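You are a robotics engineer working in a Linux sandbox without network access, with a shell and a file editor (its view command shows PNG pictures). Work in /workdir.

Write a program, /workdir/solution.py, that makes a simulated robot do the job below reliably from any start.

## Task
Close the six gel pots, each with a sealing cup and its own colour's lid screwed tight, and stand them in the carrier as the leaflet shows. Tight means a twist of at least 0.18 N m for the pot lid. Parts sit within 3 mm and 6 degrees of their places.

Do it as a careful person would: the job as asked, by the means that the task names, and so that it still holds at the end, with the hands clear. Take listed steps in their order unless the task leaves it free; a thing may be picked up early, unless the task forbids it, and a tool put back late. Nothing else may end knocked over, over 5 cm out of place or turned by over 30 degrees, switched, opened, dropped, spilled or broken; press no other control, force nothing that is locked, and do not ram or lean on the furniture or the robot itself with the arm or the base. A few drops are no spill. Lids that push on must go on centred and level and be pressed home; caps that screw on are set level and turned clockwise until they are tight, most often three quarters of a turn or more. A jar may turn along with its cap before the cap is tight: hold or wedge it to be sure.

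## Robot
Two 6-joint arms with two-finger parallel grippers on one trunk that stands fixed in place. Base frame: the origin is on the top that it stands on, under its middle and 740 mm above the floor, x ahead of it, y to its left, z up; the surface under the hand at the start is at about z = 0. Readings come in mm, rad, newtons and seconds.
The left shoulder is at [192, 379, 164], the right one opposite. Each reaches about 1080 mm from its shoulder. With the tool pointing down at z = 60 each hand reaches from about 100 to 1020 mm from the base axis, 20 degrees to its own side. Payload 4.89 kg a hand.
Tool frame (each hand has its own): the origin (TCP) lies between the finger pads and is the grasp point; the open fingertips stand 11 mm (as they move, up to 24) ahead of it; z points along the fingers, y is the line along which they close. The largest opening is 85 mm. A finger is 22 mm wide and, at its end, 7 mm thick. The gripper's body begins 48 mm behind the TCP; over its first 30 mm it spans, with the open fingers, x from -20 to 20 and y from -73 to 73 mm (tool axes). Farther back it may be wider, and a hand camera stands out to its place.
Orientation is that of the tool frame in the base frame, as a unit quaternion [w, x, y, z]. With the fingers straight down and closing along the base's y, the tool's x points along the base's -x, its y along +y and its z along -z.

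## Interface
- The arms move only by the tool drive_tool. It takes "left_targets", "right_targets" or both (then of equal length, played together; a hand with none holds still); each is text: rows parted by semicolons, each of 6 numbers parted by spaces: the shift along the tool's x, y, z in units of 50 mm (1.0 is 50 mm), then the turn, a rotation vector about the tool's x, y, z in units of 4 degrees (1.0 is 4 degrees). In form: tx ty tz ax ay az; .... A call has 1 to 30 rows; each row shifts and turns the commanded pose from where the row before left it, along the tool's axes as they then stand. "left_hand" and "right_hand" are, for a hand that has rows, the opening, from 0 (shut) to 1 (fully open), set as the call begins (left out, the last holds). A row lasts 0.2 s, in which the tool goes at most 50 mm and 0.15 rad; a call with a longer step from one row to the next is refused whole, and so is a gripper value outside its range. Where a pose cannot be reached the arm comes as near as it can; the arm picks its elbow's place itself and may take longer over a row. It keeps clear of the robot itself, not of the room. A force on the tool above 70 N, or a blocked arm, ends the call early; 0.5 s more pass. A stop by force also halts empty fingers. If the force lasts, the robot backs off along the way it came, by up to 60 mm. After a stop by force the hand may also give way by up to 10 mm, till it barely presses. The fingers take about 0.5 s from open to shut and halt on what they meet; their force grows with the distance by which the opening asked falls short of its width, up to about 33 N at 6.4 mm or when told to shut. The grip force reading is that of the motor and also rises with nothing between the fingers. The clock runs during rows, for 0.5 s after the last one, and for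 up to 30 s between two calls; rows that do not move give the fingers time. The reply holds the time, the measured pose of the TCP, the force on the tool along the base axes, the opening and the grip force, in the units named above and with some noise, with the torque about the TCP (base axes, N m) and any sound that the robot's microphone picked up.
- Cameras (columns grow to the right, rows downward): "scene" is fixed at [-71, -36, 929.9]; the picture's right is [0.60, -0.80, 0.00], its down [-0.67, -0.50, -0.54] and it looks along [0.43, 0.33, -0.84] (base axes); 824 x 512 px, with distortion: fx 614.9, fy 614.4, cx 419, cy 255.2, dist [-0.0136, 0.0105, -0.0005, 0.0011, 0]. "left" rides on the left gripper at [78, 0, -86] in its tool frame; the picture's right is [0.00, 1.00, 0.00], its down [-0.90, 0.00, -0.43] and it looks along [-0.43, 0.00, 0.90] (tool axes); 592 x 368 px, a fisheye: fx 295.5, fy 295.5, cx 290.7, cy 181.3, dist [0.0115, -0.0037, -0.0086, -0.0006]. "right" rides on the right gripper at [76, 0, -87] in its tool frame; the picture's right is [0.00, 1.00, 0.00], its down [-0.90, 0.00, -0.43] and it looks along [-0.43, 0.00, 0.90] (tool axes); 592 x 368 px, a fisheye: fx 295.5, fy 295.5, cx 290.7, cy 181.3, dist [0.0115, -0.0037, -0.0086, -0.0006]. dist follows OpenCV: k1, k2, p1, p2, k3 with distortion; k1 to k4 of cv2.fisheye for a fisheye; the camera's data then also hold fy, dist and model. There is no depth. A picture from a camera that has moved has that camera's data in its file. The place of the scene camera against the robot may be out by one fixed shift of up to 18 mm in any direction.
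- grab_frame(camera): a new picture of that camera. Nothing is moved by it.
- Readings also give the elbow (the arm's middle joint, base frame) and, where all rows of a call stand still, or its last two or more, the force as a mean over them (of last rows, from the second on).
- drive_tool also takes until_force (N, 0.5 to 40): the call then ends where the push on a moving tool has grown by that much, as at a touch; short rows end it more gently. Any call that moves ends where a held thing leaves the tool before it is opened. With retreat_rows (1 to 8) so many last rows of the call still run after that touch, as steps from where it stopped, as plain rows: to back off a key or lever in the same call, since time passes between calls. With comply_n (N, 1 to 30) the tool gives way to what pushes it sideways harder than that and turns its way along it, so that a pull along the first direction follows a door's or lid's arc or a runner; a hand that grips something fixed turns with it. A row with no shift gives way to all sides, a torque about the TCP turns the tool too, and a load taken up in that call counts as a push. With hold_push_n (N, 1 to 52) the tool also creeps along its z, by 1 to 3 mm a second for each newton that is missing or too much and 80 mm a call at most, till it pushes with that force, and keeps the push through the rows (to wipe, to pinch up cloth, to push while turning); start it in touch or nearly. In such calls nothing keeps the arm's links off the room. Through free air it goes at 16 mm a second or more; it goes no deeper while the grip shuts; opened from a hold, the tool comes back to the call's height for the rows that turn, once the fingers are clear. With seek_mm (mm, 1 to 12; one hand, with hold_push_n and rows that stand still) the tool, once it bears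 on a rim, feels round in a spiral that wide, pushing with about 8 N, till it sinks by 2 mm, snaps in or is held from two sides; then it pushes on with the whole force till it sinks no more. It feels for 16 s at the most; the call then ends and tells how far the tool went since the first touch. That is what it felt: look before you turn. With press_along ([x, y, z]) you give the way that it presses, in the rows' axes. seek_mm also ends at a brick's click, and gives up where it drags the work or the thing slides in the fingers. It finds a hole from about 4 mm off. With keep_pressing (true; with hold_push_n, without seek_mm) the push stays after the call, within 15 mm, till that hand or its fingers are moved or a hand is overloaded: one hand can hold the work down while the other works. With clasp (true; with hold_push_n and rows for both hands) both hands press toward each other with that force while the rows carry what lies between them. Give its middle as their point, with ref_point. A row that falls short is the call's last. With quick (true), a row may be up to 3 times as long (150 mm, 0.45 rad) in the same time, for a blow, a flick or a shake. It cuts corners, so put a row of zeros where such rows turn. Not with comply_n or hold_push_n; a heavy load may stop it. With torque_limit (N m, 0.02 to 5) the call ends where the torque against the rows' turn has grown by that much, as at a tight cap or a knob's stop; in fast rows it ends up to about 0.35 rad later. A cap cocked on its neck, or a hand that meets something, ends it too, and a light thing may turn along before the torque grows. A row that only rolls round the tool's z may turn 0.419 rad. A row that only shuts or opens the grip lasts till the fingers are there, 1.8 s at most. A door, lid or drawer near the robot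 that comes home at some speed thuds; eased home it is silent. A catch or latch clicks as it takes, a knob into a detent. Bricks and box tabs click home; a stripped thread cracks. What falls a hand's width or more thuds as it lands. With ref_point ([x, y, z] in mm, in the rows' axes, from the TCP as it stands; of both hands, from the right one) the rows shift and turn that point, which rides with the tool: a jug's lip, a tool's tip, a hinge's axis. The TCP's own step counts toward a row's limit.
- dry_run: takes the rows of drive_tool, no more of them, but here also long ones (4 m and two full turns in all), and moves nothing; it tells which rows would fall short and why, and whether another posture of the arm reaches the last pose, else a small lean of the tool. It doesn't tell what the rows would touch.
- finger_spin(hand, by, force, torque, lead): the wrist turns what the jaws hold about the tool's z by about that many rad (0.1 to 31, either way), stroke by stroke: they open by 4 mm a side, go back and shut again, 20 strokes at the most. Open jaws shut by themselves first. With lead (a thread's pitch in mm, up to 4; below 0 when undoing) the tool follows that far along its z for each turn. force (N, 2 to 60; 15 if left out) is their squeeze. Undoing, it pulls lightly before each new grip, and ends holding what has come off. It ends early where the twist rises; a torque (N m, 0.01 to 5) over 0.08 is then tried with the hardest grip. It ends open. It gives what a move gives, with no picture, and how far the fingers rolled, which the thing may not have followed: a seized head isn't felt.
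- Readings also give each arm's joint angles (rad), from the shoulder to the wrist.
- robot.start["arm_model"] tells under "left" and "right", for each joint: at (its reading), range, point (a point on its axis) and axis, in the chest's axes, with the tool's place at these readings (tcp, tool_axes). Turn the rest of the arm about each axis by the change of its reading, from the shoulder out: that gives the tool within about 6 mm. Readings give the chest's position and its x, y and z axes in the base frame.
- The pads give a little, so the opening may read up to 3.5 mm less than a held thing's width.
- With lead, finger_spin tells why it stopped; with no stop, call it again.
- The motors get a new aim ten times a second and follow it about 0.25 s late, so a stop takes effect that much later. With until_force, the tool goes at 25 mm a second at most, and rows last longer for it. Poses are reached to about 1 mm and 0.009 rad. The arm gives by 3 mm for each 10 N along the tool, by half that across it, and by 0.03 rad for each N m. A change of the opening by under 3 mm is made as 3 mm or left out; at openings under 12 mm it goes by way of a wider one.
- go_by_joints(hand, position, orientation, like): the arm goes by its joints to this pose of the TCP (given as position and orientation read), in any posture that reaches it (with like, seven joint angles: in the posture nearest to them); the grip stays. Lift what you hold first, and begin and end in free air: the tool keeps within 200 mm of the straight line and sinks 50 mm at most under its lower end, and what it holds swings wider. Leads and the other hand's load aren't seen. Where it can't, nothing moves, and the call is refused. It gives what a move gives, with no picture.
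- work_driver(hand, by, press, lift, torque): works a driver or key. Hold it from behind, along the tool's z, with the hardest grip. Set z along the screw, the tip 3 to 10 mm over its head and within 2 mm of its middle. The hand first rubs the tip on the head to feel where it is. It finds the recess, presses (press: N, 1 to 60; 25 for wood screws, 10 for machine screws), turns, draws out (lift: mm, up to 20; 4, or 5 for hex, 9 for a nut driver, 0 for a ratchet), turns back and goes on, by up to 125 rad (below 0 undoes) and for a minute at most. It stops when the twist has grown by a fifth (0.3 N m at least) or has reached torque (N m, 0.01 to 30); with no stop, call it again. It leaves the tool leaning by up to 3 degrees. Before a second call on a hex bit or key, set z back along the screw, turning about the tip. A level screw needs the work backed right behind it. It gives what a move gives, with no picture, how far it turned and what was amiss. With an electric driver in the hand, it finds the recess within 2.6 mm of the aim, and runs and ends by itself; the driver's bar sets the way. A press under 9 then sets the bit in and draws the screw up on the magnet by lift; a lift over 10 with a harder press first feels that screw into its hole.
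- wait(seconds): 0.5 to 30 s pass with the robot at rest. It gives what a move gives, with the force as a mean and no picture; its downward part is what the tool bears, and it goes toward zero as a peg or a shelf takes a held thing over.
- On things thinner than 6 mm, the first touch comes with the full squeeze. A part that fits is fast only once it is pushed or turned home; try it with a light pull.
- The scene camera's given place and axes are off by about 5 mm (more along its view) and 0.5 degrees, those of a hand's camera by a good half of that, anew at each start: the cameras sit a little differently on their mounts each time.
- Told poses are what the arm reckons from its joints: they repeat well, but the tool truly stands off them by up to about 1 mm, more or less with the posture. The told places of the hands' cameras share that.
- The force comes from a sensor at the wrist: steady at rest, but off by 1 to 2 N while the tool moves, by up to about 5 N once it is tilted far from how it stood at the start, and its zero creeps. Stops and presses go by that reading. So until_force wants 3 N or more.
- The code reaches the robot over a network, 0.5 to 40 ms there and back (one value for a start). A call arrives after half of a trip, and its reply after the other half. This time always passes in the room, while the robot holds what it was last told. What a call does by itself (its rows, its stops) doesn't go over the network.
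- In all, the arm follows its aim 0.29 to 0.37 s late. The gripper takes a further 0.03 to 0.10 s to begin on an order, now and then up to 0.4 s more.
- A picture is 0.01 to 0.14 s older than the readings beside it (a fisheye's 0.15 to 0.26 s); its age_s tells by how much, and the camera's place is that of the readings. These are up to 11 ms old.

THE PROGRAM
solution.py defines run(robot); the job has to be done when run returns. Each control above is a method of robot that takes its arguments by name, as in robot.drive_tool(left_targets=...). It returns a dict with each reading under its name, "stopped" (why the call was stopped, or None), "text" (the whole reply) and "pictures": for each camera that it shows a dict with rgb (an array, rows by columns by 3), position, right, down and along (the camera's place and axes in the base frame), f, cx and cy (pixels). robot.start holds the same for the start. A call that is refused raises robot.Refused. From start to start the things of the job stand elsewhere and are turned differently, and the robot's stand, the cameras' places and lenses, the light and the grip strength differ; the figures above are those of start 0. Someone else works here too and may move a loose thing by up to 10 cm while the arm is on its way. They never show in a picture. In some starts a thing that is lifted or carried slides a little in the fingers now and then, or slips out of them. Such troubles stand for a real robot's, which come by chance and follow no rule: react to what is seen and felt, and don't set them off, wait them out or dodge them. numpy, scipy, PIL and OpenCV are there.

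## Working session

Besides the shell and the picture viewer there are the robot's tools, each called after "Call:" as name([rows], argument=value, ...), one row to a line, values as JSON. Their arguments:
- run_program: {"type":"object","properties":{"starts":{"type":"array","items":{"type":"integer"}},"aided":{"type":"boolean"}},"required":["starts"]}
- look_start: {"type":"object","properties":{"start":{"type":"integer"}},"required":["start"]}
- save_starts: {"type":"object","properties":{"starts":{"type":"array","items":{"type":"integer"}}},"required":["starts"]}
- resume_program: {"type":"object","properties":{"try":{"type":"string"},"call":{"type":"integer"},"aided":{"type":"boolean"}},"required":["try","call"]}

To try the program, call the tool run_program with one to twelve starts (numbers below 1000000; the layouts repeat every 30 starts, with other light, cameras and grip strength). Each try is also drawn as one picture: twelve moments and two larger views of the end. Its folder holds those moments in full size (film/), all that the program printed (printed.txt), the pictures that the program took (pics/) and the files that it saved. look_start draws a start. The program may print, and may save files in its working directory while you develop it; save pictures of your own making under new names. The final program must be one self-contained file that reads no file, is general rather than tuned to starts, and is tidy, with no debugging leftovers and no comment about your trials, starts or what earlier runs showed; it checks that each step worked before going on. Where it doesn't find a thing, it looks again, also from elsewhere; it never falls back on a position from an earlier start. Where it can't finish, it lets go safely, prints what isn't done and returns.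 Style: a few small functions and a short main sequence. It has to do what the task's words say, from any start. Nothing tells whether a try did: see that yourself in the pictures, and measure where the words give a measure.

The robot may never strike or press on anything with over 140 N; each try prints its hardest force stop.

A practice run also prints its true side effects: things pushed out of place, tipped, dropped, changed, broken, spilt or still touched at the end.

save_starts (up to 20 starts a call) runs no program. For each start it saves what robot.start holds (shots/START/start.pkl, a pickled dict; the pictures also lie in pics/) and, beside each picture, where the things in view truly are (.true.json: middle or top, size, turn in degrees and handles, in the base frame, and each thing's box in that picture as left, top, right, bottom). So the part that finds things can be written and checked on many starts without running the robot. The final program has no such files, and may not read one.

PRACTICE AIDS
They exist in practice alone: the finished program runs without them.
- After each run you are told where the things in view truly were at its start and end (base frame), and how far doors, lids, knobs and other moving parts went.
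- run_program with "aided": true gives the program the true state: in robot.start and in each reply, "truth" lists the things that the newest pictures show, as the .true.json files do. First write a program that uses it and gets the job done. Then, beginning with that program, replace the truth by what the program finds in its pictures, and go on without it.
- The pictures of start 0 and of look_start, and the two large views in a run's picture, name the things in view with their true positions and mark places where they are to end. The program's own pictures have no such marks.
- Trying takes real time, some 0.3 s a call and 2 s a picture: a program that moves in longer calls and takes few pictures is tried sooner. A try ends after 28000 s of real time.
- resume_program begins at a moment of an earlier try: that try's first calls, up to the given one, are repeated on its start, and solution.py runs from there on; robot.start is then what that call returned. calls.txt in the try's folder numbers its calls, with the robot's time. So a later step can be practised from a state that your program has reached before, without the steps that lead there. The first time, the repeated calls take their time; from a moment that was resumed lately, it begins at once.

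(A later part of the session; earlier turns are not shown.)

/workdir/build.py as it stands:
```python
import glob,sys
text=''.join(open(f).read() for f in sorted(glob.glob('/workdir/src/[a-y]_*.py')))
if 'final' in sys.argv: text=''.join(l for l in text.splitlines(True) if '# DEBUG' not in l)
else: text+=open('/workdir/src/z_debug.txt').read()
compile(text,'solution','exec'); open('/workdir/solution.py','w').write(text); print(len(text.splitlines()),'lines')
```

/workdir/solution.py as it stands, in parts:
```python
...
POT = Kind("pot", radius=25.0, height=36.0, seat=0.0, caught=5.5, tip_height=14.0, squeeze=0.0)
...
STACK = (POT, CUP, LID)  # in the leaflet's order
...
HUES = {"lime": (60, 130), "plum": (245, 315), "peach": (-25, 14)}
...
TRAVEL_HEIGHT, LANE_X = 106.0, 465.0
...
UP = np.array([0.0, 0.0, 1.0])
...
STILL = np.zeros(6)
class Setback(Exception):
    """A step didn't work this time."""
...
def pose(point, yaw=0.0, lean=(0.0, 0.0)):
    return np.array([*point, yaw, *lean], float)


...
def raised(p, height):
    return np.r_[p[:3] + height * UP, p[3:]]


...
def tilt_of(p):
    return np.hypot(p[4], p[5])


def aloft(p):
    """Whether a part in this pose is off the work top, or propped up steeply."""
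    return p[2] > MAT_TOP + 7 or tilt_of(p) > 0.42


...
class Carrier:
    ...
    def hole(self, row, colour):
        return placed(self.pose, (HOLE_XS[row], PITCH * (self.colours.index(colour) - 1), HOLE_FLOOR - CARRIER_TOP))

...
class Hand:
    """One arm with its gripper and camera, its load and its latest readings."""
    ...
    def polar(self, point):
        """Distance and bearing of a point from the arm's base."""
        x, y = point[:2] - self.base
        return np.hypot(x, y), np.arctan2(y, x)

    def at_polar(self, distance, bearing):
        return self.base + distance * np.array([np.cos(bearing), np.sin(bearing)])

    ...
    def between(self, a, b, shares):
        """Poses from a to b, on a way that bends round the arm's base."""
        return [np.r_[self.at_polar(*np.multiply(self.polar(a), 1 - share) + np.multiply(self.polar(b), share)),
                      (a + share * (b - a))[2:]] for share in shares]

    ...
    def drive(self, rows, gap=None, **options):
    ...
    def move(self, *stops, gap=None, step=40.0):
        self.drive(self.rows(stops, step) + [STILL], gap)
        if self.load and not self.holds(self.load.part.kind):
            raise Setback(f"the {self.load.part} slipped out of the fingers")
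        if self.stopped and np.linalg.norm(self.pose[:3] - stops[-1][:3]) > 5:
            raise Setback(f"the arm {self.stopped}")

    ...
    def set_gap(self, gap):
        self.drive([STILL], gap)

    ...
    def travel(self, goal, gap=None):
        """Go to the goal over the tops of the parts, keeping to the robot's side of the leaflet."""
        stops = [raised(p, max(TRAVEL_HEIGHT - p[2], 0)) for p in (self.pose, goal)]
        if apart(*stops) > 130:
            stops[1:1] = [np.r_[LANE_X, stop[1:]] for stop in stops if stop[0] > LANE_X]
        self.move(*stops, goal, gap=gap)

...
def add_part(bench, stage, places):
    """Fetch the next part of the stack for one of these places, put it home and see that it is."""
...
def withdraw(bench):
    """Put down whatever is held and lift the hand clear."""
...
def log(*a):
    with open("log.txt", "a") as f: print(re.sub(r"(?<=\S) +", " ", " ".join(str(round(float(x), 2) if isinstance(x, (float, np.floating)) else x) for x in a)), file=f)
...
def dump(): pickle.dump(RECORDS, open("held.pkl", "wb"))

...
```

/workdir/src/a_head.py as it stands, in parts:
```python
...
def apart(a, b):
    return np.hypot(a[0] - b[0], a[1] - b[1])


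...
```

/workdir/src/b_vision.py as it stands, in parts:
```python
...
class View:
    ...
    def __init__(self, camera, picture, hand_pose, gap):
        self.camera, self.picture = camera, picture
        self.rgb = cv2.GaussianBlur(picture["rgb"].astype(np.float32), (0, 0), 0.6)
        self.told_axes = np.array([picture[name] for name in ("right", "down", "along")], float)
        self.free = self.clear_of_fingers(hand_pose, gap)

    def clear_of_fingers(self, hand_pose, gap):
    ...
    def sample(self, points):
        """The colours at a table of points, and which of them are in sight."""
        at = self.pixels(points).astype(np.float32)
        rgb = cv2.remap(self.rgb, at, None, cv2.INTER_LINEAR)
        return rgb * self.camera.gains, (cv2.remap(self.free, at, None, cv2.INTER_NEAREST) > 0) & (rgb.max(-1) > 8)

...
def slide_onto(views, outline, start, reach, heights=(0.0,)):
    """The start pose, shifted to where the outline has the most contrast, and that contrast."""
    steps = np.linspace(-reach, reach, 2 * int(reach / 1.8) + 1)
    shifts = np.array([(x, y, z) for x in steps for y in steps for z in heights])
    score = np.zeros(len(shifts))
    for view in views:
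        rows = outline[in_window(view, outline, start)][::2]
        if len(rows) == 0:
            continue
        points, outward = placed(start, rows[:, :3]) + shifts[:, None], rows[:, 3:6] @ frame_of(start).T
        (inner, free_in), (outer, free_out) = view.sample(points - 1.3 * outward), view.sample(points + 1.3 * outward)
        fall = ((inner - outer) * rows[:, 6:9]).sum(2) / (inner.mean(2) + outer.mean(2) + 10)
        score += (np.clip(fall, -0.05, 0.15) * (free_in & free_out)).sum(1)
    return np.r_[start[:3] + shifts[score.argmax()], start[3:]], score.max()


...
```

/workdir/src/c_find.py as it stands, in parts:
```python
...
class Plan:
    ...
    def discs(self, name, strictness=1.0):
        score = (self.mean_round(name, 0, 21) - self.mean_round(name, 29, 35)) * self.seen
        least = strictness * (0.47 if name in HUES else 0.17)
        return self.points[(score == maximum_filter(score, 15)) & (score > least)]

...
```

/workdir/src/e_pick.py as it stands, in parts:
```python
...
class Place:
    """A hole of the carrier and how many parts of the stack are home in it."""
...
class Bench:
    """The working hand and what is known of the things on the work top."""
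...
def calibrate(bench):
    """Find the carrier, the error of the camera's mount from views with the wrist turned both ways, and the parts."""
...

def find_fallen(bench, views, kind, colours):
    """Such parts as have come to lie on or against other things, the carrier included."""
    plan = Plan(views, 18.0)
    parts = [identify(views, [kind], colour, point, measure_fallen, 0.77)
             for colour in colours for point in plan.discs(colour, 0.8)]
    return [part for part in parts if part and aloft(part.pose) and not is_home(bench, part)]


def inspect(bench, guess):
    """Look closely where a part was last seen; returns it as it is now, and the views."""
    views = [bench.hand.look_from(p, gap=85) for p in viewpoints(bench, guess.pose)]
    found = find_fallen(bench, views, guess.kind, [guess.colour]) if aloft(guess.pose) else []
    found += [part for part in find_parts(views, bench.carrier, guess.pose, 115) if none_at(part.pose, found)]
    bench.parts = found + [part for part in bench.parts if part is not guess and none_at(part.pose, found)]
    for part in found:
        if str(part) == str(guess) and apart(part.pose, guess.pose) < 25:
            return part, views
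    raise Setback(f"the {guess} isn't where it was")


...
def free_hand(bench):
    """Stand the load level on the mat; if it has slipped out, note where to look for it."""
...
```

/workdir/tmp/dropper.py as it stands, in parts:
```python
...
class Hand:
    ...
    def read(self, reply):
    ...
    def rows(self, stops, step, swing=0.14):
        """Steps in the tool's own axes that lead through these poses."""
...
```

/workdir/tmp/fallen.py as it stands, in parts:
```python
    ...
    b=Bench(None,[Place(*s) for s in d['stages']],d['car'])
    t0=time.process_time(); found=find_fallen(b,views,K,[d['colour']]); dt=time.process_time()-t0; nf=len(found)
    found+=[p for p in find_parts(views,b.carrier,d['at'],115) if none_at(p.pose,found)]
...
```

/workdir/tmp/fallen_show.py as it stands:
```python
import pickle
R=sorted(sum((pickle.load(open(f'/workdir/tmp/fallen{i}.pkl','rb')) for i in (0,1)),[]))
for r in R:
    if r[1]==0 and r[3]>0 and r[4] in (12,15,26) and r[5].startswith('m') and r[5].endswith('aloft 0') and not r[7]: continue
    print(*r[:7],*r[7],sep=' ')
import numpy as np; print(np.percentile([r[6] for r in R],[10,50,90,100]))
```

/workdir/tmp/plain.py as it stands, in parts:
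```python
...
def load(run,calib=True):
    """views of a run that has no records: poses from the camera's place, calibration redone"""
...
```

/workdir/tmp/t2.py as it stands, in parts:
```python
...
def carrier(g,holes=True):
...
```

```bash
cd /workdir && python - <<'E'
def sub(f,a,b,n=1):
    s=open(f).read(); assert s.count(a)==n,(f,a,s.count(a)); open(f,'w').write(s.replace(a,b))
A,B,C,E,F=['src/'+x for x in('a_head.py','b_vision.py','c_find.py','e_pick.py','f_job.py')]
sub(B,'self.free = self.clear_of_fingers(hand_pose, gap)','self.free = self.clear_of_fingers(hand_pose, gap) * (self.rgb.max(2) > 8)')
sub(B,'return rgb * self.camera.gains, (cv2.remap(self.free, at, None, cv2.INTER_NEAREST) > 0) & (rgb.max(-1) > 8)','return rgb * self.camera.gains, cv2.remap(self.free, at, None, cv2.INTER_NEAREST) > 0')
sub(B,'fall = ((inner - outer) * rows[:, 6:9]).sum(2) / (inner.mean(2) + outer.mean(2) + 10)','fall = np.einsum("ijk,jk->ij", inner - outer, rows[:, 6:9]) / ((inner + outer) @ np.ones(3) / 3 + 10)')
sub(E,'def find_fallen(bench, views, kind, colours):','def find_fallen(bench, views, kind, colours, around, radius):')
sub(E,'for colour in colours for point in plan.discs(colour, 0.8)]','for colour in colours for point in plan.discs(colour, 0.8) if apart(point, around) < radius]')
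sub(E,'find_fallen(bench, views, guess.kind, [guess.colour]) if','find_fallen(bench, views, guess.kind, [guess.colour], guess.pose, 115) if')
sub(E,'find_fallen(bench, views, kind, colours)\n','find_fallen(bench, views, kind, colours, bench.carrier.pose, 330)\n')
sub('tmp/fallen.py',"[d['colour']]); dt","[d['colour']],d['at'],115); dt")
E
python build.py; rm -f tmp/fallen?.pkl; (OMP_NUM_THREADS=1 python tmp/fallen.py 0 & OMP_NUM_THREADS=1 python tmp/fallen.py 1; wait); python tmp/fallen_show.py
```

```text
1076 lines
cup 0 301.3 -10 28.0 F err 0.9 tilt 0 aloft 1 14
cup 0 303.9 -40 28.0 F err 2.3 tilt 0 aloft 1 12
cup 0 305.0 129 25.0 F err 2.6 tilt 0 aloft 1 11
cup 0 305.1 -73 28.0 F err 1.7 tilt 0 aloft 1 8
cup 0 305.3 -80 28.0 F err 1.1 tilt 1 aloft 1 10
cup 0 311.5 -55 28.0 F err 1.5 tilt 1 aloft 1 18
cup 0 313.5 91 25.0 F err 1.3 tilt 0 aloft 1 10
cup 0 316.2 43 25.0 F err 1.5 tilt 0 aloft 1 17
cup 0 316.3 -3 28.0 F err 1.0 tilt 0 aloft 1 11
cup 0 316.6 -43 18.0 - 16
cup 0 319.3 -81 54.0 F err 1.6 tilt 0 aloft 1 10
cup 0 319.4 -84 28.0 F err 1.1 tilt 0 aloft 1 12
cup 0 322.4 -72 28.0 F err 1.2 tilt 0 aloft 1 9
cup 0 325.3 -9 28.0 F err 2.4 tilt 0 aloft 1 18
cup 2 311.6 -11 28.0 F err 1.7 tilt 1 aloft 1 15
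cup 6 325.5 103 20.0 F err 2.2 tilt 6 aloft 1 13
cup 10 328.7 28 21.0 F err 0.9 tilt 10 aloft 1 15
cup 17 303.6 -34 24.0 F err 1.3 tilt 17 aloft 1 10
cup 20 301.5 97 18.0 m err 0.7 tilt 20 aloft 0 6
cup 21 309.3 148 19.0 F err 1.7 tilt 21 aloft 1 10
cup 21 328.4 21 19.0 m err 1.3 tilt 21 aloft 0 19
cup 26 307.4 25 20.0 F err 0.4 tilt 25 aloft 1 15
cup 26 316.7 17 20.0 F err 0.6 tilt 26 aloft 1 13
cup 29 316.5 85 21.0 F err 0.8 tilt 28 aloft 1 19
cup 31 319.5 29 21.0 F err 1.3 tilt 31 aloft 1 16
cup 33 303.7 3 38.0 F err 1.7 tilt 32 aloft 1 10
cup 33 305.2 11 22.0 F err 2.1 tilt 33 aloft 1 11
cup 33 309.7 24 22.0 F err 0.7 tilt 32 aloft 1 18
cup 33 313.3 11 22.0 F err 1.3 tilt 32 aloft 1 15
cup 33 313.4 -78 38.0 F err 1.6 tilt 33 aloft 1 19
cup 34 307.9 36 22.0 F err 2.0 tilt 33 aloft 1 8
cup 34 322.2 12 22.0 F err 1.8 tilt 33 aloft 1 19
cup 38 309.6 7 23.0 F err 1.5 tilt 37 aloft 1 16
cup 39 305.4 8 23.0 F err 1.4 tilt 38 aloft 1 17 F white cup [375. 272.  28.] t50 ~cup[374.0, 272.0, 28.0] t0
cup 40 309.5 6 23.0 F err 1.7 tilt 38 aloft 1 13
cup 40 313.0 7 23.0 F err 1.0 tilt 40 aloft 1 12
cup 42 307.8 19 24.0 F err 1.2 tilt 41 aloft 1 10
cup 42 319.1 7 24.0 F err 1.7 tilt 40 aloft 1 14
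cup 43 322.6 6 24.0 F err 1.6 tilt 42 aloft 1 7
cup 43 328.3 5 24.0 F err 1.1 tilt 42 aloft 1 13
cup 45 309.4 15 38.0 F err 1.7 tilt 44 aloft 1 4
cup 47 311.2 -11 41.0 - 15
cup 51 313.1 -51 41.0 F err 1.0 tilt 49 aloft 1 15
cup 51 328.5 -41 41.0 F err 0.6 tilt 49 aloft 1 13
cup 140 307.7 4 26.0 - 10
cup 146 301.0 8 24.0 - 14
cup 180 303.5 -70 28.0 - 14
lid 0 305.7 47 15.0 m err 2.0 tilt 0 aloft 0 2 m lime pot [375.  52.  18.] t25 ~lid[375.0, 50.0, 15.0] t0
lid 0 307.10 -47 31.0 F err 0.7 tilt 0 aloft 1 2
lid 0 319.7 -49 57.0 F err 0.9 tilt 0 aloft 1 4
lid 2 322.10 6 31.0 F err 1.8 tilt 2 aloft 1 3
lid 4 313.8 -47 58.0 F err 1.8 tilt 3 aloft 1 4
lid 5 309.10 8 30.0 F err 1.7 tilt 7 aloft 1 4
lid 19 305.8 144 22.0 F err 2.0 tilt 20 aloft 1 3
lid 21 313.7 98 23.0 F err 1.9 tilt 23 aloft 1 3
lid 21 328.9 19 24.0 F err 1.2 tilt 21 aloft 1 2
lid 22 311.9 46 37.0 F err 1.9 tilt 23 aloft 1 3
lid 23 322.9 45 24.0 F err 1.2 tilt 24 aloft 1 2
lid 24 325.9 -41 36.0 F err 3.2 tilt 27 aloft 1 6
lid 26 305.6 14 25.0 F err 2.4 tilt 27 aloft 1 3
lid 26 319.6 34 25.0 F err 1.3 tilt 26 aloft 1 2
lid 27 301.9 -18 46.0 F err 0.4 tilt 27 aloft 1 6
lid 28 325.8 11 26.0 F err 2.0 tilt 28 aloft 1 3
lid 29 307.12 33 26.0 F err 0.5 tilt 28 aloft 1 2
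lid 29 316.9 9 26.0 F err 1.9 tilt 30 aloft 1 2
lid 30 309.11 27 27.0 F err 0.9 tilt 31 aloft 1 2
lid 31 307.11 9 27.0 F err 1.5 tilt 32 aloft 1 3 m plum pot [506. 306.  44.] t13 ~pot[516.0, 307.0, 26.0] t180
lid 32 309.9 6 27.0 F err 1.2 tilt 32 aloft 1 2
lid 45 301.7 -30 47.0 F err 1.0 tilt 43 aloft 1 3
lid 54 313.6 2 33.0 - 3
lid 119 303.12 53 34.0 - 3
lid 142 301.6 -67 45.0 - 1
lid 145 303.11 39 28.0 - 4
lid 155 311.7 38 25.0 - 1
lid 159 301.8 40 24.0 - 5
lid 178 328.8 3 31.0 - 2
lid 180 309.8 47 15.0 - 2
lid 180 316.10 58 15.0 - 2
lid 180 316.8 -34 31.0 - 3
lid 180 319.8 55 15.0 - 5
lid 180 322.7 46 28.0 - 3
lid 180 322.8 29 15.0 - 2
lid 180 328.10 55 15.0 - 3
pot 0 307.1 26 26.0 m err 0.5 tilt 0 aloft 0 2 F peach pot [404. 379.  45.] t10 ~pot[415.0, 378.0, 32.0] t0
pot 0 309.2 -32 68.0 F err 1.0 tilt 0 aloft 1 2 m plum pot [361. 469.  33.] t15 ~pot[359.0, 469.0, 26.0] t180
pot 18 316.0 99 24.0 m err 1.0 tilt 16 aloft 0 1
pot 23 309.0 24 34.0 m err 2.3 tilt 22 aloft 1 2
pot 32 316.1 16 36.0 m err 6.7 tilt 12 aloft 0 1
pot 56 303.1 80 30.0 m err 1.6 tilt 36 aloft 1 1
pot 60 325.1 179 30.0 - 1
pot 112 303.0 -63 42.0 - 3 F peach pot [408. 377.  50.] t56 ~pot[415.0, 378.0, 32.0] t0 F peach pot [408. 377.  50.] t57 ~pot[415.0, 378.0, 32.0] t0
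pot 180 307.3 60 26.0 m err 4.2 tilt 17 aloft 0 1
pot 180 309.1 48 26.0 m err 6.6 tilt 15 aloft 0 1
[ 1.  5. 15. 19.]
```

```bash
cd /workdir && python - <<'E'
def sub(f,a,b,n=1):
    s=open(f).read(); assert s.count(a)==n,(f,a,s.count(a)); open(f,'w').write(s.replace(a,b))
E='src/e_pick.py'
sub(E,'''    """Such parts as have come to lie on or against other things, the carrier included."""
''','''    """Such cups or lids as have come to lie on or against other things, the carrier included."""
    if kind is POT:
        return []
''')
E
cat > tmp/harness.txt <<'E'


_look_at, _inspect = look_at, inspect
STATE = dict(rng=None, armed=True, pending=None)
def look_at(bench, place):
    hand, rng = bench.hand, STATE["rng"]
    if hand.load and hand.load.part.kind is not POT and STATE["armed"]:
        STATE["armed"] = False
        goal = pose((*bench.carrier.hole(place.row, place.colour)[:2] + (42, 0), TRAVEL_HEIGHT))
        a = raised(hand.pose, TRAVEL_HEIGHT - hand.pose[2])
        at = hand.between(a, goal, [rng.uniform(0.3, 1.0)])[0]
        at[4:] += rng.normal(0, 0.05, 2)
        if hand.polar(at)[0] < 265: at[:2] = hand.at_polar(270, hand.polar(at)[1])
        hand.travel(at)
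        hand.set_gap(70); hand.drive([STILL] * 3); hand.set_gap(40)
        log("DROP", hand.load.part, at[:3]); STATE["pending"] = True
        raise Setback("dropped on purpose")
    return _look_at(bench, place)
def inspect(bench, guess):
    try: return _inspect(bench, guess)
    finally:
        if aloft(guess.pose):
            log("  insp", guess, guess.pose[:3], "found", *["%s%s t%d" % (p.kind.name, p.pose[:3].round(), np.degrees(tilt_of(p.pose))) for p in bench.parts if apart(p.pose, guess.pose) < 115 and p.kind is guess.kind],
                "| true", *["%s t%d" % (t["centre"], t["tilt"]) for t in bench.hand.truth if t["name"].endswith(guess.kind.name) and apart(t["centre"], guess.pose) < 115 and not (t["tilt"] == 0 and t["centre"][2] in (47, 48))])
def run(robot):
    bench = Bench(Hand(robot, "left"), [Place(row, colour) for colour in HUES for row in (0, 1)])
    STATE["rng"] = np.random.default_rng(int(robot.start["pictures"]["left"]["rgb"].astype(int).sum()))
    Hand(robot, "right").move(pose((380.0, -440.0, 330.0)), pose((200.0, -780.0, 380.0), -1.2))
    for _ in range(150):
        stage = min(place.stage for place in bench.places)
        if stage == 3: break
        todo = [place for place in bench.places if place.stage == stage]
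        try:
            free_hand(bench)
            if not bench.calibrated: calibrate(bench)
            add_part(bench, stage, todo)
            log("DONE", STACK[stage].name, "after", bench.setbacks); bench.setbacks = 0; STATE["armed"] = True
        except (Setback, Unfinished, robot.Refused) as setback:
            log("SETBACK", setback, bench.hand.pose[:3], bench.hand.gap)
            bench.setbacks += 2 if "is to be seen" in str(setback) else 1
            if bench.setbacks >= 8:
                log("GIVEN UP", STACK[stage].name); todo[0].stage = 3; bench.setbacks = 0
    dump(); withdraw(bench)
E
python build.py && cat tmp/harness.txt >> solution.py && python -c "import solution"
```

```text
1078 lines
```

Call:
run_program(starts=[401,404,407,410,413,416], aided=true)

```text
start 401: the program ran to its end; ended at 1735 s after 1033 calls; force stops 0; side effects: none; picture: runs/027_start401/film.png
truly, at the start (base frame, mm): peach gel pot middle [490.0, 508.0, 26.0], turned 135.0 degrees; sealing cup middle [298.0, 465.0, 12.0], turned -90.0 degrees; peach gel pot middle [375.0, 550.0, 26.0], turned -90.0 degrees; sealing cup middle [298.0, 135.0, 12.0], turned -90.0 degrees; lime gel pot middle [536.0, 593.0, 23.0], turned 3.0 degrees; sealing cup middle [231.0, 472.0, 12.0], turned 30.0 degrees; lime gel pot middle [375.0, 480.0, 26.0], turned -115.0 degrees; sealing cup middle [202.0, 109.0, 12.0], turned 77.0 degrees; plum gel pot middle [464.0, 648.0, 26.0], turned -94.0 degrees; sealing cup middle [224.0, 578.0, 12.0], turned 84.0 degrees; plum gel pot middle [375.0, 620.0, 26.0], turned -65.0 degrees; sealing cup middle [277.0, 27.0, 12.0], turned 151.0 degrees; pot lid middle [484.0, 51.0, 15.0], turned -101.0 degrees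; pot lid middle [375.0, -20.0, 15.0], turned -90.0 degrees; pot lid middle [450.0, 120.0, 15.0], turned -90.0 degrees; pot lid middle [292.0, -76.0, 12.0], turned 116.0 degrees
truly, at the end (base frame, mm): peach gel pot middle [416.0, 380.0, 32.0], turned 135.0 degrees; peach gel pot middle [339.0, 380.0, 32.0], turned -45.0 degrees; lime gel pot middle [338.0, 301.0, 32.0], turned 0.0 degrees; sealing cup middle [338.0, 224.0, 47.0], turned 17.0 degrees; lime gel pot middle [417.0, 302.0, 32.0], turned -61.0 degrees; plum gel pot middle [338.0, 224.0, 32.0], turned -94.0 degrees; plum gel pot middle [416.0, 223.0, 32.0], turned -68.0 degrees; pot lid middle [416.0, 380.0, 48.0], turned 166.0 degrees; pot lid middle [339.0, 380.0, 48.0], turned -116.0 degrees; pot lid middle [417.0, 302.0, 48.0], turned -167.0 degrees; pot lid middle [338.0, 301.0, 48.0], turned 21.0 degrees; pot lid middle [407.0, 119.0, 15.0], turned 94.0 degrees; pot lid middle [416.0, 223.0, 48.0], turned 173.0 degrees; pot carrier middle [370.0, 301.0, 16.0], turned -90.0 degrees; body gel board middle [360.0, 300.0, 4.0], turned -90.0 degrees; leaflet middle [635.0, 300.0, 133.0], turned -90.0 degrees

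start 404: the program ran to its end; ended at 1627 s after 946 calls; force stops 0; side effects: none; picture: runs/027_start404/film.png
truly, at the start (base frame, mm): peach gel pot middle [498.0, 441.0, 26.0], turned 179.0 degrees; sealing cup middle [237.0, 643.0, 12.0], turned -83.0 degrees; peach gel pot middle [375.0, 550.0, 26.0], turned -90.0 degrees; sealing cup middle [223.0, 185.0, 12.0], turned -100.0 degrees; lime gel pot middle [603.0, 672.0, 18.0], turned 87.0 degrees; sealing cup middle [233.0, 465.0, 12.0], turned -7.0 degrees; lime gel pot middle [375.0, 480.0, 26.0], turned -115.0 degrees; sealing cup middle [293.0, -39.0, 12.0], turned -113.0 degrees; plum gel pot middle [534.0, 583.0, 23.0], turned 23.0 degrees; sealing cup middle [232.0, 547.0, 12.0], turned -78.0 degrees; plum gel pot middle [358.0, 651.0, 26.0], turned -22.0 degrees; sealing cup middle [201.0, -9.0, 12.0], turned 13.0 degrees; pot lid middle [456.0, -68.0, 13.0], turned -177.0 degrees; pot lid middle [258.0, -130.0, 7.0], turned -36.0 degrees; pot lid middle [450.0, 120.0, 15.0], turned -90.0 degrees; pot lid middle [375.0, 50.0, 15.0], turned -90.0 degrees
truly, at the end (base frame, mm): peach gel pot middle [415.0, 379.0, 32.0], turned 178.0 degrees; peach gel pot middle [339.0, 379.0, 32.0], turned -93.0 degrees; lime gel pot middle [338.0, 301.0, 32.0], turned 86.0 degrees; sealing cup middle [468.0, 242.0, 22.0], turned -27.0 degrees; lime gel pot middle [416.0, 300.0, 32.0], turned -73.0 degrees; plum gel pot middle [415.0, 223.0, 32.0], turned 28.0 degrees; plum gel pot middle [337.0, 222.0, 32.0], turned -28.0 degrees; sealing cup middle [339.0, 301.0, 47.0], turned 14.0 degrees; pot lid middle [456.0, -69.0, 13.0], turned -177.0 degrees; pot lid middle [339.0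, 379.0, 48.0], turned -132.0 degrees; pot lid middle [416.0, 300.0, 48.0], turned 173.0 degrees; pot lid middle [329.0, 163.0, 24.0], turned -22.0 degrees; pot lid middle [337.0, 222.0, 48.0], turned -111.0 degrees; pot lid middle [415.0, 223.0, 48.0], turned -144.0 degrees; pot carrier middle [369.0, 301.0, 16.0], turned -90.0 degrees; body gel board middle [360.0, 300.0, 4.0], turned -90.0 degrees

start 407: the program ran to its end; ended at 1658 s after 1017 calls; force stops 0; side effects: none; picture: runs/027_start407/film.png
truly, at the start (base frame, mm): peach gel pot middle [481.0, 500.0, 26.0], turned -131.0 degrees; sealing cup middle [229.0, 622.0, 12.0], turned 84.0 degrees; peach gel pot middle [375.0, 550.0, 26.0], turned -90.0 degrees; sealing cup middle [261.0, 133.0, 12.0], turned -79.0 degrees; lime gel pot middle [584.0, 662.0, 18.0], turned -21.0 degrees; sealing cup middle [241.0, 469.0, 12.0], turned 81.0 degrees; lime gel pot middle [375.0, 480.0, 26.0], turned -115.0 degrees; sealing cup middle [295.0, 39.0, 12.0], turned -86.0 degrees; plum gel pot middle [488.0, 585.0, 26.0], turned 150.0 degrees; sealing cup middle [298.0, 597.0, 12.0], turned -90.0 degrees; plum gel pot middle [375.0, 620.0, 26.0], turned -65.0 degrees; sealing cup middle [301.0, -73.0, 9.0], turned 35.0 degrees; pot lid middle [450.0, 50.0, 15.0], turned -90.0 degrees; pot lid middle [375.0, -20.0, 15.0], turned -90.0 degrees; pot lid middle [450.0, 120.0, 15.0], turned -90.0 degrees; pot lid middle [375.0, 50.0, 15.0], turned -90.0 degrees
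truly, at the end (base frame, mm): peach gel pot middle [415.0, 378.0, 32.0], turned -131.0 degrees; peach gel pot middle [337.0, 377.0, 32.0], turned -45.0 degrees; sealing cup middle [496.0, 292.0, 12.0], turned -93.0 degrees; lime gel pot middle [338.0, 299.0, 32.0], turned -23.0 degrees; lime gel pot middle [415.0, 299.0, 32.0], turned -70.0 degrees; plum gel pot middle [416.0, 222.0, 32.0], turned 146.0 degrees; plum gel pot middle [338.0, 222.0, 32.0], turned -66.0 degrees; pot lid middle [415.0, 378.0, 48.0], turned 169.0 degrees; pot lid middle [375.0, -20.0, 15.0], turned -90.0 degrees; pot lid middle [415.0, 299.0, 48.0], turned -150.0 degrees; pot lid middle [338.0, 299.0, 48.0], turned -170.0 degrees; pot lid middle [338.0, 222.0, 48.0], turned -151.0 degrees; pot lid middle [416.0, 222.0, 48.0], turned -144.0 degrees; pot carrier middle [370.0, 300.0, 16.0], turned -90.0 degrees; body gel board middle [360.0, 300.0, 4.0], turned -90.0 degrees; leaflet middle [647.0, 300.0, 133.0], turned -89.0 degrees

start 410: the program ran to its end; ended at 1791 s after 1004 calls; force stops 0; side effects: none; picture: runs/027_start410/film.png
truly, at the start (base frame, mm): peach gel pot middle [450.0, 480.0, 26.0], turned -115.0 degrees; sealing cup middle [291.0, 563.0, 12.0], turned -102.0 degrees; peach gel pot middle [375.0, 550.0, 26.0], turned -90.0 degrees; sealing cup middle [210.0, 56.0, 12.0], turned -96.0 degrees; lime gel pot middle [567.0, 636.0, 18.0], turned 56.0 degrees; sealing cup middle [284.0, 650.0, 12.0], turned 141.0 degrees; lime gel pot middle [375.0, 480.0, 26.0], turned -115.0 degrees; sealing cup middle [231.0, 123.0, 12.0], turned -101.0 degrees; plum gel pot middle [450.0, 550.0, 26.0], turned -90.0 degrees; sealing cup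 middle [211.0, 486.0, 12.0], turned -45.0 degrees; plum gel pot middle [375.0, 620.0, 26.0], turned -65.0 degrees; sealing cup middle [244.0, -72.0, 9.0], turned -11.0 degrees; pot lid middle [450.0, 50.0, 15.0], turned -90.0 degrees; pot lid middle [375.0, -20.0, 15.0], turned -90.0 degrees; pot lid middle [450.0, 120.0, 15.0], turned -90.0 degrees; pot lid middle [375.0, 50.0, 15.0], turned -90.0 degrees
truly, at the end (base frame, mm): peach gel pot middle [417.0, 378.0, 32.0], turned -70.0 degrees; sealing cup middle [339.0, 299.0, 47.0], turned -105.0 degrees; peach gel pot middle [338.0, 379.0, 32.0], turned -45.0 degrees; sealing cup middle [365.0, 111.0, 12.0], turned 69.0 degrees; lime gel pot middle [339.0, 300.0, 32.0], turned 60.0 degrees; sealing cup middle [339.0, 223.0, 47.0], turned 141.0 degrees; lime gel pot middle [417.0, 300.0, 32.0], turned -145.0 degrees; sealing cup middle [417.0, 300.0, 47.0], turned -123.0 degrees; plum gel pot middle [416.0, 223.0, 32.0], turned -91.0 degrees; sealing cup middle [468.0, 384.0, 22.0], turned -54.0 degrees; plum gel pot middle [338.0, 223.0, 32.0], turned -65.0 degrees; pot lid middle [417.0, 378.0, 48.0], turned -144.0 degrees; pot lid middle [375.0, -20.0, 15.0], turned -90.0 degrees; pot lid middle [450.0, 120.0, 15.0], turned -90.0 degrees; pot lid middle [375.0, 50.0, 15.0], turned -90.0 degrees; pot lid middle [488.0, -32.0, 15.0], turned -87.0 degrees

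start 413: the program ran to its end; ended at 1723 s after 1011 calls; force stops 0; side effects: none; picture: runs/027_start413/film.png
truly, at the start (base frame, mm): peach gel pot middle [450.0, 480.0, 26.0], turned -115.0 degrees; sealing cup middle [242.0, 439.0, 12.0], turned -13.0 degrees; peach gel pot middle [375.0, 550.0, 26.0], turned -90.0 degrees; sealing cup middle [227.0, 182.0, 12.0], turned -124.0 degrees; lime gel pot middle [450.0, 620.0, 26.0], turned -65.0 degrees; sealing cup middle [259.0, 556.0, 12.0], turned -66.0 degrees; lime gel pot middle [497.0, 344.0, 26.0], turned -88.0 degrees; sealing cup middle [229.0, 33.0, 12.0], turned 163.0 degrees; plum gel pot middle [545.0, 655.0, 18.0], turned -6.0 degrees; sealing cup middle [296.0, 653.0, 12.0], turned -96.0 degrees; plum gel pot middle [371.0, 636.0, 26.0], turned -24.0 degrees; sealing cup middle [298.0, 3.0, 12.0], turned -90.0 degrees; pot lid middle [387.0, -32.0, 15.0], turned 98.0 degrees; pot lid middle [304.0, -82.0, 11.0], turned 23.0 degrees; pot lid middle [450.0, 120.0, 15.0], turned -90.0 degrees; pot lid middle [375.0, 50.0, 15.0], turned -90.0 degrees
truly, at the end (base frame, mm): peach gel pot middle [417.0, 379.0, 32.0], turned -113.0 degrees; peach gel pot middle [337.0, 380.0, 32.0], turned -91.0 degrees; lime gel pot middle [338.0, 302.0, 32.0], turned -60.0 degrees; sealing cup middle [338.0, 224.0, 47.0], turned -66.0 degrees; lime gel pot middle [415.0, 300.0, 32.0], turned -73.0 degrees; plum gel pot middle [338.0, 224.0, 32.0], turned -7.0 degrees; plum gel pot middle [414.0, 222.0, 32.0], turned -30.0 degrees; sealing cup middle [466.0, 359.0, 22.0], turned -81.0 degrees; pot lid middle [382.0, 341.0, 31.0], turned 106.0 degrees; pot lid middle [337.0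, 380.0, 48.0], turned -72.0 degrees; pot lid middle [338.0, 302.0, 48.0], turned 178.0 degrees; pot lid middle [415.0, 300.0, 48.0], turned -152.0 degrees; pot lid middle [414.0, 222.0, 48.0], turned 2.0 degrees; pot lid middle [378.0, 212.0, 59.0], turned -76.0 degrees; pot carrier middle [369.0, 301.0, 16.0], turned -90.0 degrees; body gel board middle [360.0, 300.0, 4.0], turned -90.0 degrees

start 416: the program ran to its end; ended at 1620 s after 902 calls; force stops 0; side effects: none; picture: runs/027_start416/film.png
truly, at the start (base frame, mm): peach gel pot middle [456.0, 500.0, 26.0], turned -111.0 degrees; sealing cup middle [213.0, 487.0, 12.0], turned -43.0 degrees; peach gel pot middle [369.0, 562.0, 26.0], turned -137.0 degrees; sealing cup middle [270.0, -52.0, 12.0], turned 116.0 degrees; lime gel pot middle [593.0, 648.0, 18.0], turned 0.0 degrees; sealing cup middle [298.0, 531.0, 12.0], turned -90.0 degrees; lime gel pot middle [375.0, 480.0, 26.0], turned -115.0 degrees; sealing cup middle [264.0, 90.0, 12.0], turned 66.0 degrees; plum gel pot middle [494.0, 593.0, 26.0], turned -113.0 degrees; sealing cup middle [228.0, 585.0, 12.0], turned -5.0 degrees; plum gel pot middle [353.0, 676.0, 23.0], turned -13.0 degrees; sealing cup middle [233.0, 180.0, 12.0], turned -113.0 degrees; pot lid middle [529.0, -43.0, 12.0], turned -99.0 degrees; pot lid middle [252.0, -142.0, 7.0], turned 135.0 degrees; pot lid middle [450.0, 120.0, 15.0], turned -90.0 degrees; pot lid middle [375.0, 50.0, 15.0], turned -90.0 degrees
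truly, at the end (base frame, mm): peach gel pot middle [415.0, 379.0, 32.0], turned -111.0 degrees; peach gel pot middle [337.0, 379.0, 32.0], turned -137.0 degrees; sealing cup middle [343.0, 86.0, 12.0], turned 125.0 degrees; lime gel pot middle [338.0, 301.0, 32.0], turned 0.0 degrees; sealing cup middle [338.0, 302.0, 47.0], turned -90.0 degrees; lime gel pot middle [415.0, 301.0, 32.0], turned -116.0 degrees; plum gel pot middle [414.0, 223.0, 32.0], turned -107.0 degrees; plum gel pot middle [337.0, 223.0, 32.0], turned -14.0 degrees; sealing cup middle [387.0, 261.0, 28.0], turned -107.0 degrees; pot lid middle [529.0, -43.0, 12.0], turned -99.0 degrees; pot lid middle [252.0, -142.0, 7.0], turned 135.0 degrees; pot lid middle [415.0, 301.0, 48.0], turned 174.0 degrees; pot lid middle [363.0, 167.0, 25.0], turned -9.0 degrees; pot lid middle [337.0, 223.0, 48.0], turned 88.0 degrees; pot lid middle [414.0, 223.0, 48.0], turned -114.0 degrees; pot carrier middle [369.0, 301.0, 16.0], turned -90.0 degrees
```

```bash
cd /workdir; for s in 401 404 407; do echo == $s; awk '/^DROP/{p=1} p&&/^(DROP|  insp|grasp|  missed|SETBACK|GIVEN|  !stop|DONE)/{print} /^(DONE|GIVEN)/{p=0}' runs/027_start$s/log.txt | grep -v "dropped on purpose\|stood level" | sed -e 's/SETBACK the //' -e 's/white //' -e 's/\.0\b//g' | awk '/^DROP/{b=$0;n=0;next} {b=b"\n   "$0; n++} /^(DONE|GIVEN)/{ if (n>3) print b; else e++ } END{print "easy",e}' | grep -v "isn't where\|is to be seen" | cut -c1-170; done
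```

```text
== 401
DROP cup [379.8 194.3 106. ]
     insp cup [378.5 194.5 79.9] found cup[380. 195. 28.] t13 | true [379, 194, 32] t13
   grasp cup [380.1 195.5 28.6] [ 8. -10.3] att [ 7.5 1.6 -12.5] 1 0.99 cup[379. 194. 32.]t13
     missed [ 0.2 -0.3 0.5] 42.5 
   fingers missed the cup [366.5 193.2 98.3] 57.4
     insp cup [380.1 195.5 28.6] found cup[380. 192. 23.] t0 | true [378, 192, 28] t0
   grasp cup [380.2 192.4 23.5] [ 0.2 -0.3] att [ 0. -0. 0.] 1 0.99 cup[378. 192. 28.]
     missed [ 0.5 -0.3 9.8] 57.4 stopped in row 11 (left hand): the force on the tool changed by as muc
   fingers missed the cup [380.3 192.1 104.6] 57.4
   grasp cup [203.2 109. 8. ] [0. 0.] att [ 0. -0. 0.] 1 1 cup[202. 109. 12.]
   DONE cup after 3
DROP cup [456.4 268.3 106. ]
     insp cup [459.3 271.1 79.1] found cup[462. 269. 20.] t37 cup[379. 192. 24.] t0 | true [464, 269, 23] t39 [378, 192, 28] t0
   grasp cup [462.3 269.7 19.5] [ 0.2 38.2] att [ 0. -0. 12.6] 0.97 0.89 cup[464. 269. 23.]t39
   grasp cup [460.5 480.2 8. ] [0. 0.] att [ 0. -0. 0.] 1 0.99 cup[459. 480. 12.]
   DONE cup after 4
DROP cup [381.6 374.1 106. ]
     insp cup [382.3 373.4 80.9] found cup[382. 379. 48.] t14 | true [380, 379, 52] t15
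   grasp cup [382.3 379.5 48.3] [ 0.3 -14.3] att [ 0. 0. -12.6] 0.99 0.99 cup[380. 379. 52.]t15
   grasp cup [372.1 480. 8. ] [0. 0.] att [ 0. -0. 0.] 1 1 cup[371. 480. 12.]
   DONE cup after 5
DROP plum lid [417.3 163.9 106. ]
     insp plum lid [417.4 164. 81.7] found lid[417. 167. 19.] t24 lid[451. 119. 8.] t0 | true [450, 120, 15] t0
   grasp plum lid [418. 167.6 18.9] [25.2 -0.7] att [90. 25.8 -0. ] 0.92 0.8 
   grasp plum lid [369.6 120.9 8. ] [0. 0.] att [ 0. -0. 0.] 0.98 0.81 
   DONE lid after 2
DROP lime lid [462.7 271. 106. ]
     insp lime lid [462.1 272.5 82. ] found lid[462. 273. 21.] t31 | true [465, 272, 27] t30
   grasp lime lid [462.9 272.4 20.7] [ 0.9 30.2] att [ 0. -0. 12.6] 0.99 0.83 lid[465. 272. 27.]t30
   grasp lime lid [429.2 120. 8. ] [0. 0.] att [ 0. -0. 0.] 1 0.96 lid[428. 120. 15.]
   DONE lid after 2
DROP plum lid [405. 177.9 106. ]
     insp plum lid [406.5 177. 82.3] found | true [407, 119, 15] t180
   grasp lime lid [293.4 -74.8 5.3] [10.8 1.5] att [90. -0. 0.] 1 0.81 lid[292. -76. 11.]t11
   grasp lime lid [339. 1.2 8. ] [0. 0.] att [ 0. -0. 0.] 1 0.97 lid[338. 1. 15.]
   DONE lid after 3
easy 5
== 404
DROP cup [456.4 229.8 106. ]
     insp cup [455.1 231.7 80.8] found | true [464, 241, 23] t39
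   grasp cup [233.4 546.4 8. ] [0. 0.] att [ 6.2 -1.5 13.9] 1 0.99 cup[232. 547. 12.]
   grasp cup [340.5 539.7 8. ] [0. 0.] att [ 0. -0. 0.] 1 0.88 cup[340. 541. 12.]
   DONE cup after 4
DROP plum lid [431.2 170.3 106. ]
     insp plum lid [431.3 170. 81.6] found lid[430. 171. 20.] t27 lid[451. 118. 8.] t0 | true [451, 119, 15] t0
   grasp plum lid [429.8 171. 20.2] [27.8 -0.2] att [-90. 25.8 0. ] 1 0.9 
   grasp plum lid [339.3 119. 8. ] [0. 0.] att [-37.5 0. 0. ] 0.95 0.8 
   DONE lid after 2
DROP lime lid [462.3 188.3 106. ]
     insp lime lid [462.1 190.5 83.2] found lid[458. 192. 20.] t29 | true [461, 192, 25] t25
   grasp lime lid [458. 192.5 18.9] [10.8 23.7] att [-30. 6.3 10.9] 0.95 0.75 lid[461. 192. 25.]t25
   grasp lime lid [457.8 120.4 8. ] [0. 0.] att [ 0. -0. 0.] 1 0.92 lid[458. 121. 15.]
   DONE lid after 2
DROP lime lid [398.5 200.6 106. ]
     insp lime lid [395.9 200.6 81. ] found | true [352, 169, 26] t151
   grasp peach lid [ 257.4 -129.1 0. ] [0. 0.] att [ 0. -0. 0.] 1 0.89 lid[ 258. -130. 7.]
   DONE lid after 2
DROP plum lid [415.7 158.2 106. ]
     insp plum lid [414.1 157.9 82.1] found lid[412. 165. 18.] t23 | true [352, 169, 26] t151
   grasp plum lid [412.4 164.7 18. ] [23.6 -0.7] att [90. 25.8 -0. ] 0.92 0.85 
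     missed [ 0. -2.8 4.8] 63.2 stopped in row 4 (left hand): the force on the tool changed by as much
   fingers missed the plum lid [411.8 134.8 86. ] 63.2
     insp plum lid [412.4 164.7 18. ] found lid[412. 165. 18.] t24 | true [352, 169, 26] t151
   grasp plum lid [412.3 164.6 17.4] [22.9 -1. ] att [-90. 25.8 0. ] 1 0.86 
     missed [ 1.1 -2.7 4.9] 63.2 stopped in row 5 (left hand): the force on the tool changed by as much
   fingers missed the plum lid [412. 134.9 85.6] 63.2
     insp plum lid [412.3 164.6 17.4] found lid[412. 165. 18.] t23 | true [351, 170, 27] t150
   grasp plum lid [412. 164.8 18. ] [23.9 -1. ] att [82.5 25.6 -3.4] 0.94 0.91 
     missed [-0. -3.7 6.1] 63.2 stopped in row 4 (left hand): the force on the tool changed by as much
   fingers missed the plum lid [407.7 134.3 86.6] 63.2
     insp plum lid [412. 164.8 18. ] found lid[412. 165. 19.] t24 | true [351, 170, 27] t150
   grasp plum lid [412.1 164.9 18.3] [23.5 -0.6] att [-90. 25.8 0. ] 1 0.93 
     missed [ 0.6 -2.1 4.7] 63.2 stopped in row 5 (left hand): the force on the tool changed by as much
   fingers missed the plum lid [412.4 135.1 85.6] 63.2
     insp plum lid [412.1 164.9 18.3] found lid[412. 165. 18.] t24 | true [351, 170, 27] t150
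   grasp plum lid [411.9 165. 18.1] [24.4 -1.1] att [90. 25.8 -0. ] 0.95 0.85 
     missed [ 0.3 -2.7 4.6] 63.2 stopped in row 5 (left hand): the force on the tool changed by as much
   fingers missed the plum lid [411.7 134.3 84.9] 63.2
     insp plum lid [411.9 165. 18.1] found lid[412. 165. 19.] t24 | true [351, 170, 27] t150
   grasp plum lid [412.3 164.6 17.5] [23. -0.3] att [-90. 25.8 0. ] 1 0.92 
     missed [ 0.5 -2.6 5.3] 63.2 stopped in row 4 (left hand): the force on the tool changed by as much
   fingers missed the plum lid [412.5 135.6 86. ] 63.2
   GIVEN UP lid
easy 4
== 407
DROP cup [450.6 289.5 106. ]
     insp cup [451.1 288.3 79.6] found cup[496. 292. 2.] t4 | true [496, 292, 12] t180
   grasp cup [294.5 38.5 8. ] [0. 0.] att [ 0. -0. 0.] 1 1 cup[295. 39. 12.]
   DONE cup after 2
DROP cup [456.2 241.8 106. ]
     insp cup [457.7 241.1 79.1] found cup[464. 238. 19.] t33 | true [496, 292, 12] t180 [467, 238, 22] t34
   grasp cup [464.1 237.8 18.6] [-0. 33.3] att [ 0. -0. 12.6] 0.96 0.96 cup[467. 238. 22.]t34
   grasp cup [458. 479.7 8. ] [0. 0.] att [ 0. -0. 0.] 1 1 cup[458. 480. 12.]
   DONE cup after 4
DROP cup [388.7 431.8 106. ]
     insp cup [388.7 431.4 79.2] found cup[389. 425. 20.] t40 | true [389, 429, 24] t42
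   grasp cup [388.2 425.5 20.6] [-41. 0.1] att [-90. -25.8 -0. ] 1 0.94 cup[389. 429. 24.]t42
   grasp cup [382.8 479.5 8. ] [0. 0.] att [ 0. -0. 0.] 1 1 cup[383. 480. 12.]
   DONE cup after 2
DROP cup [431. 408.7 106. ]
     insp cup [430. 407.7 79.8] found cup[435. 442. 11.] t12 | true [434, 443, 16] t13
   grasp cup [434. 441.4 12.6] [-13.1 -1. ] att [82.5 -0. 0. ] 1 0.99 cup[434. 443. 16.]t13
   grasp cup [427.3 478.8 8. ] [0. 0.] att [ 0. -0. 0.] 1 1 cup[427. 479. 12.]
   DONE cup after 4
DROP lime lid [462.6 250.4 106. ]
     insp lime lid [462.2 249.7 82.1] found lid[460. 249. 21.] t32 | true [464, 250, 27] t31
   grasp lime lid [459.9 248.9 21.5] [ 0.1 31.9] att [ 0. -0. 12.6] 0.97 0.83 lid[464. 250. 27.]t31
   grasp plum lid [374.2 119.2 8. ] [0. 0.] att [-45. 0. 0.] 0.98 0.91 
   DONE lid after 2
DROP lime lid [467.3 415.2 106. ]
     insp lime lid [468.1 413.9 81.4] found lid[460. 412. 18.] t24 | true [464, 413, 24] t23
   grasp lime lid [460.8 411.7 18.2] [-10.1 21.1] att [30. -6.3 10.9] 1 0.92 lid[464. 413. 24.]t23
   grasp lime lid [459.1 480.2 8. ] [0. 0.] att [ 0. -0. 0.] 1 0.94 lid[460. 481. 15.]
   DONE lid after 2
DROP lime lid [397.2 162.4 106. ]
     insp lime lid [399. 161.5 81.8] found lid[399. 168. 19.] t26 | true [400, 166, 25] t26
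   grasp lime lid [398.5 167.9 19.8] [26.8 0.4] att [-90. 25.8 0. ] 1 0.95 lid[400. 166. 25.]t26
   grasp lime lid [399.4 118.4 8. ] [0. 0.] att [ 0. -0. 0.] 1 0.96 lid[400. 119. 15.]
   DONE lid after 2
DROP peach lid [483.1 271.2 106. ]
     insp peach lid [485.5 269.4 83. ] found lid[491. 273. 13.] t12 | true [491, 272, 20] t11
   grasp peach lid [490.6 272.7 13.1] [11.1 -3.5] att [15. -0. 0.] 0.97 0.96 cup[496. 292. 12.]t180 lid[491. 272. 20.]t11
   grasp peach lid [458.5 120.3 8. ] [0. 0.] att [ 0. -0. 0.] 1 0.96 lid[459. 121. 15.]
   DONE lid after 2
easy 2
```

```bash
cd /workdir && cat > tmp/dropstat.sh <<'E'
for d in "$@"; do echo == $d; awk '/^DROP/{p=1} p&&/^(DROP|  insp|grasp|  missed|SETBACK|GIVEN|  !stop|DONE)/{print} /^(DONE|GIVEN)/{p=0}' $d/log.txt | grep -v "dropped on purpose\|stood level\|fingers missed\|isn't where\|is to be seen" | sed -e 's/SETBACK the //' -e 's/white //' -e 's/\.0\b//g' | awk '/^DROP/{b=$0;n=0;bad=0;ins=0;next} /insp/{ins++; if(ins==1){k=$0; sub(/.*found/,"found",k); b=b" "k; if(k~/found \|/)bad=1}; next} /missed|!stop|GIVEN|look|rests|slid/{bad=1; n++; if(n<3||/GIVEN/) b=b"\n      "substr(g,1,110)"\n      "substr($0,1,60)} /^grasp/{g=$0} /^(DONE|GIVEN)/{ if (bad) print b; else e++ } END{print "fine",e}' | cut -c1-170; done
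E
bash tmp/dropstat.sh runs/027_start41*; grep -c "^DROP" runs/027_*/log.txt; grep -c "^GIVEN" runs/027_*/log.txt
```

```text
== runs/027_start410
DROP cup [340.4 109.7 106. ] found cup[346. 112. 18.] t30 | true [343, 112, 21] t32
      grasp cup [342.4 120.5 17.6] [ -1.9 -28.3] att [ 0. 0. -25.8] 1 0.99 cup[340. 121. 21.]t29
        missed [ 0.1 -0.6 0.4] 42.4 
      grasp cup [341.9 120.4 17.1] [ -2.6 -27.7] att [ -7.5 -3.4 -25.6] 0.99 0.99 cup[339. 121. 20.]t28
        !stop stopped in row 7 (left hand): the held thing left th
      grasp cup [341.9 120.4 17.1] [ -2.6 -27.7] att [ -7.5 -3.4 -25.6] 0.99 0.99 cup[339. 121. 20.]t28
      GIVEN UP cup
DROP cup [454.7 383.8 106. ] found | true [465, 384, 23] t36
      grasp cup [244.4 -71.6 4.7] [14.6 -0.3] att [82.5 -0. 0. ] 1 0.92 cup[244. -72. 9.]t15
        missed [-0.6 -0.1 0. ] 42.9 
DROP plum lid [381.1 165.6 106. ] found lid[379. 171. 21.] t29 lid[452. 119. 8.] t0 | true [450, 120, 15] t0
      grasp plum lid [342.6 119.2 13. ] [-5.9 -8.9] att [ 0. 0. -25.8] 1 0.84 cup[361. 107. 12.]t180
      GIVEN UP lid
fine 2
== runs/027_start413
DROP cup [356.8 105.8 106. ] found cup[345. 100. 16.] t26 | true [344, 99, 20] t26
      grasp cup [345.1 100.3 16.7] [ 13.5 -22.1] att [ 30. 12.9 -22.3] 0.98 0.99 cup[344. 99. 20.]t26
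        missed [-0.4 0.2 -0.3] 42.4 
      grasp cup [345.4 100. 16.5] [ 16.1 -20.5] att [ 37.5 15.7 -20.5] 0.97 0.98 cup[344. 99. 20.]t26
        missed [-1.2 -1.5 3.3] 57.3 stopped in row 4 (left hand): 
DROP cup [464. 361.4 106. ]
      grasp cup [399.2 479.7 8. ] [0. 0.] att [ 0. -0. 0.] 1 0.92 cup[399. 479. 12.]
      GIVEN UP cup
DROP peach lid [393. 357.7 106. ] found | true [370, 327, 48] t131
DROP plum lid [378.8 210.1 106. ] found | true
      grasp plum lid [458.3 120.6 8. ] [0. 0.] att [ 0. -0. 0.] 0.97 0.88 
      GIVEN UP lid
fine 6
== runs/027_start416
DROP cup [448.1 289.5 106. ] found | true [463, 295, 24] t42
DROP cup [360.3 90.4 106. ] found cup[353. 92. 15.] t27 | true [351, 92, 20] t28
      grasp cup [352.2 92.7 17.1] [ 17.5 -21.2] att [ 37.5 15.7 -20.5] 0.97 0.97 cup[351. 92. 20.]t28
        missed [-1.4 -1.1 3.9] 57.4 stopped in row 4 (left hand): 
      grasp cup [352.2 92.6 17.3] [ 17.7 -20.8] att [ 37.5 15.7 -20.5] 0.96 0.97 cup[351. 92. 20.]t28
        missed [-1. -1.6 3.5] 57.4 stopped in row 5 (left hand): t
DROP cup [414.9 278. 106. ] found | true [413, 265, 41] t49
DROP lime lid [397.7 210.3 106. ] found | true [363, 167, 25] t153
fine 3
runs/027_start401/log.txt:11
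runs/027_start404/log.txt:9
runs/027_start407/log.txt:10
runs/027_start410/log.txt:5
runs/027_start413/log.txt:10
runs/027_start416/log.txt:7
runs/027_start401/log.txt:1
runs/027_start404/log.txt:2
runs/027_start407/log.txt:1
runs/027_start410/log.txt:5
runs/027_start413/log.txt:2
runs/027_start416/log.txt:3
```

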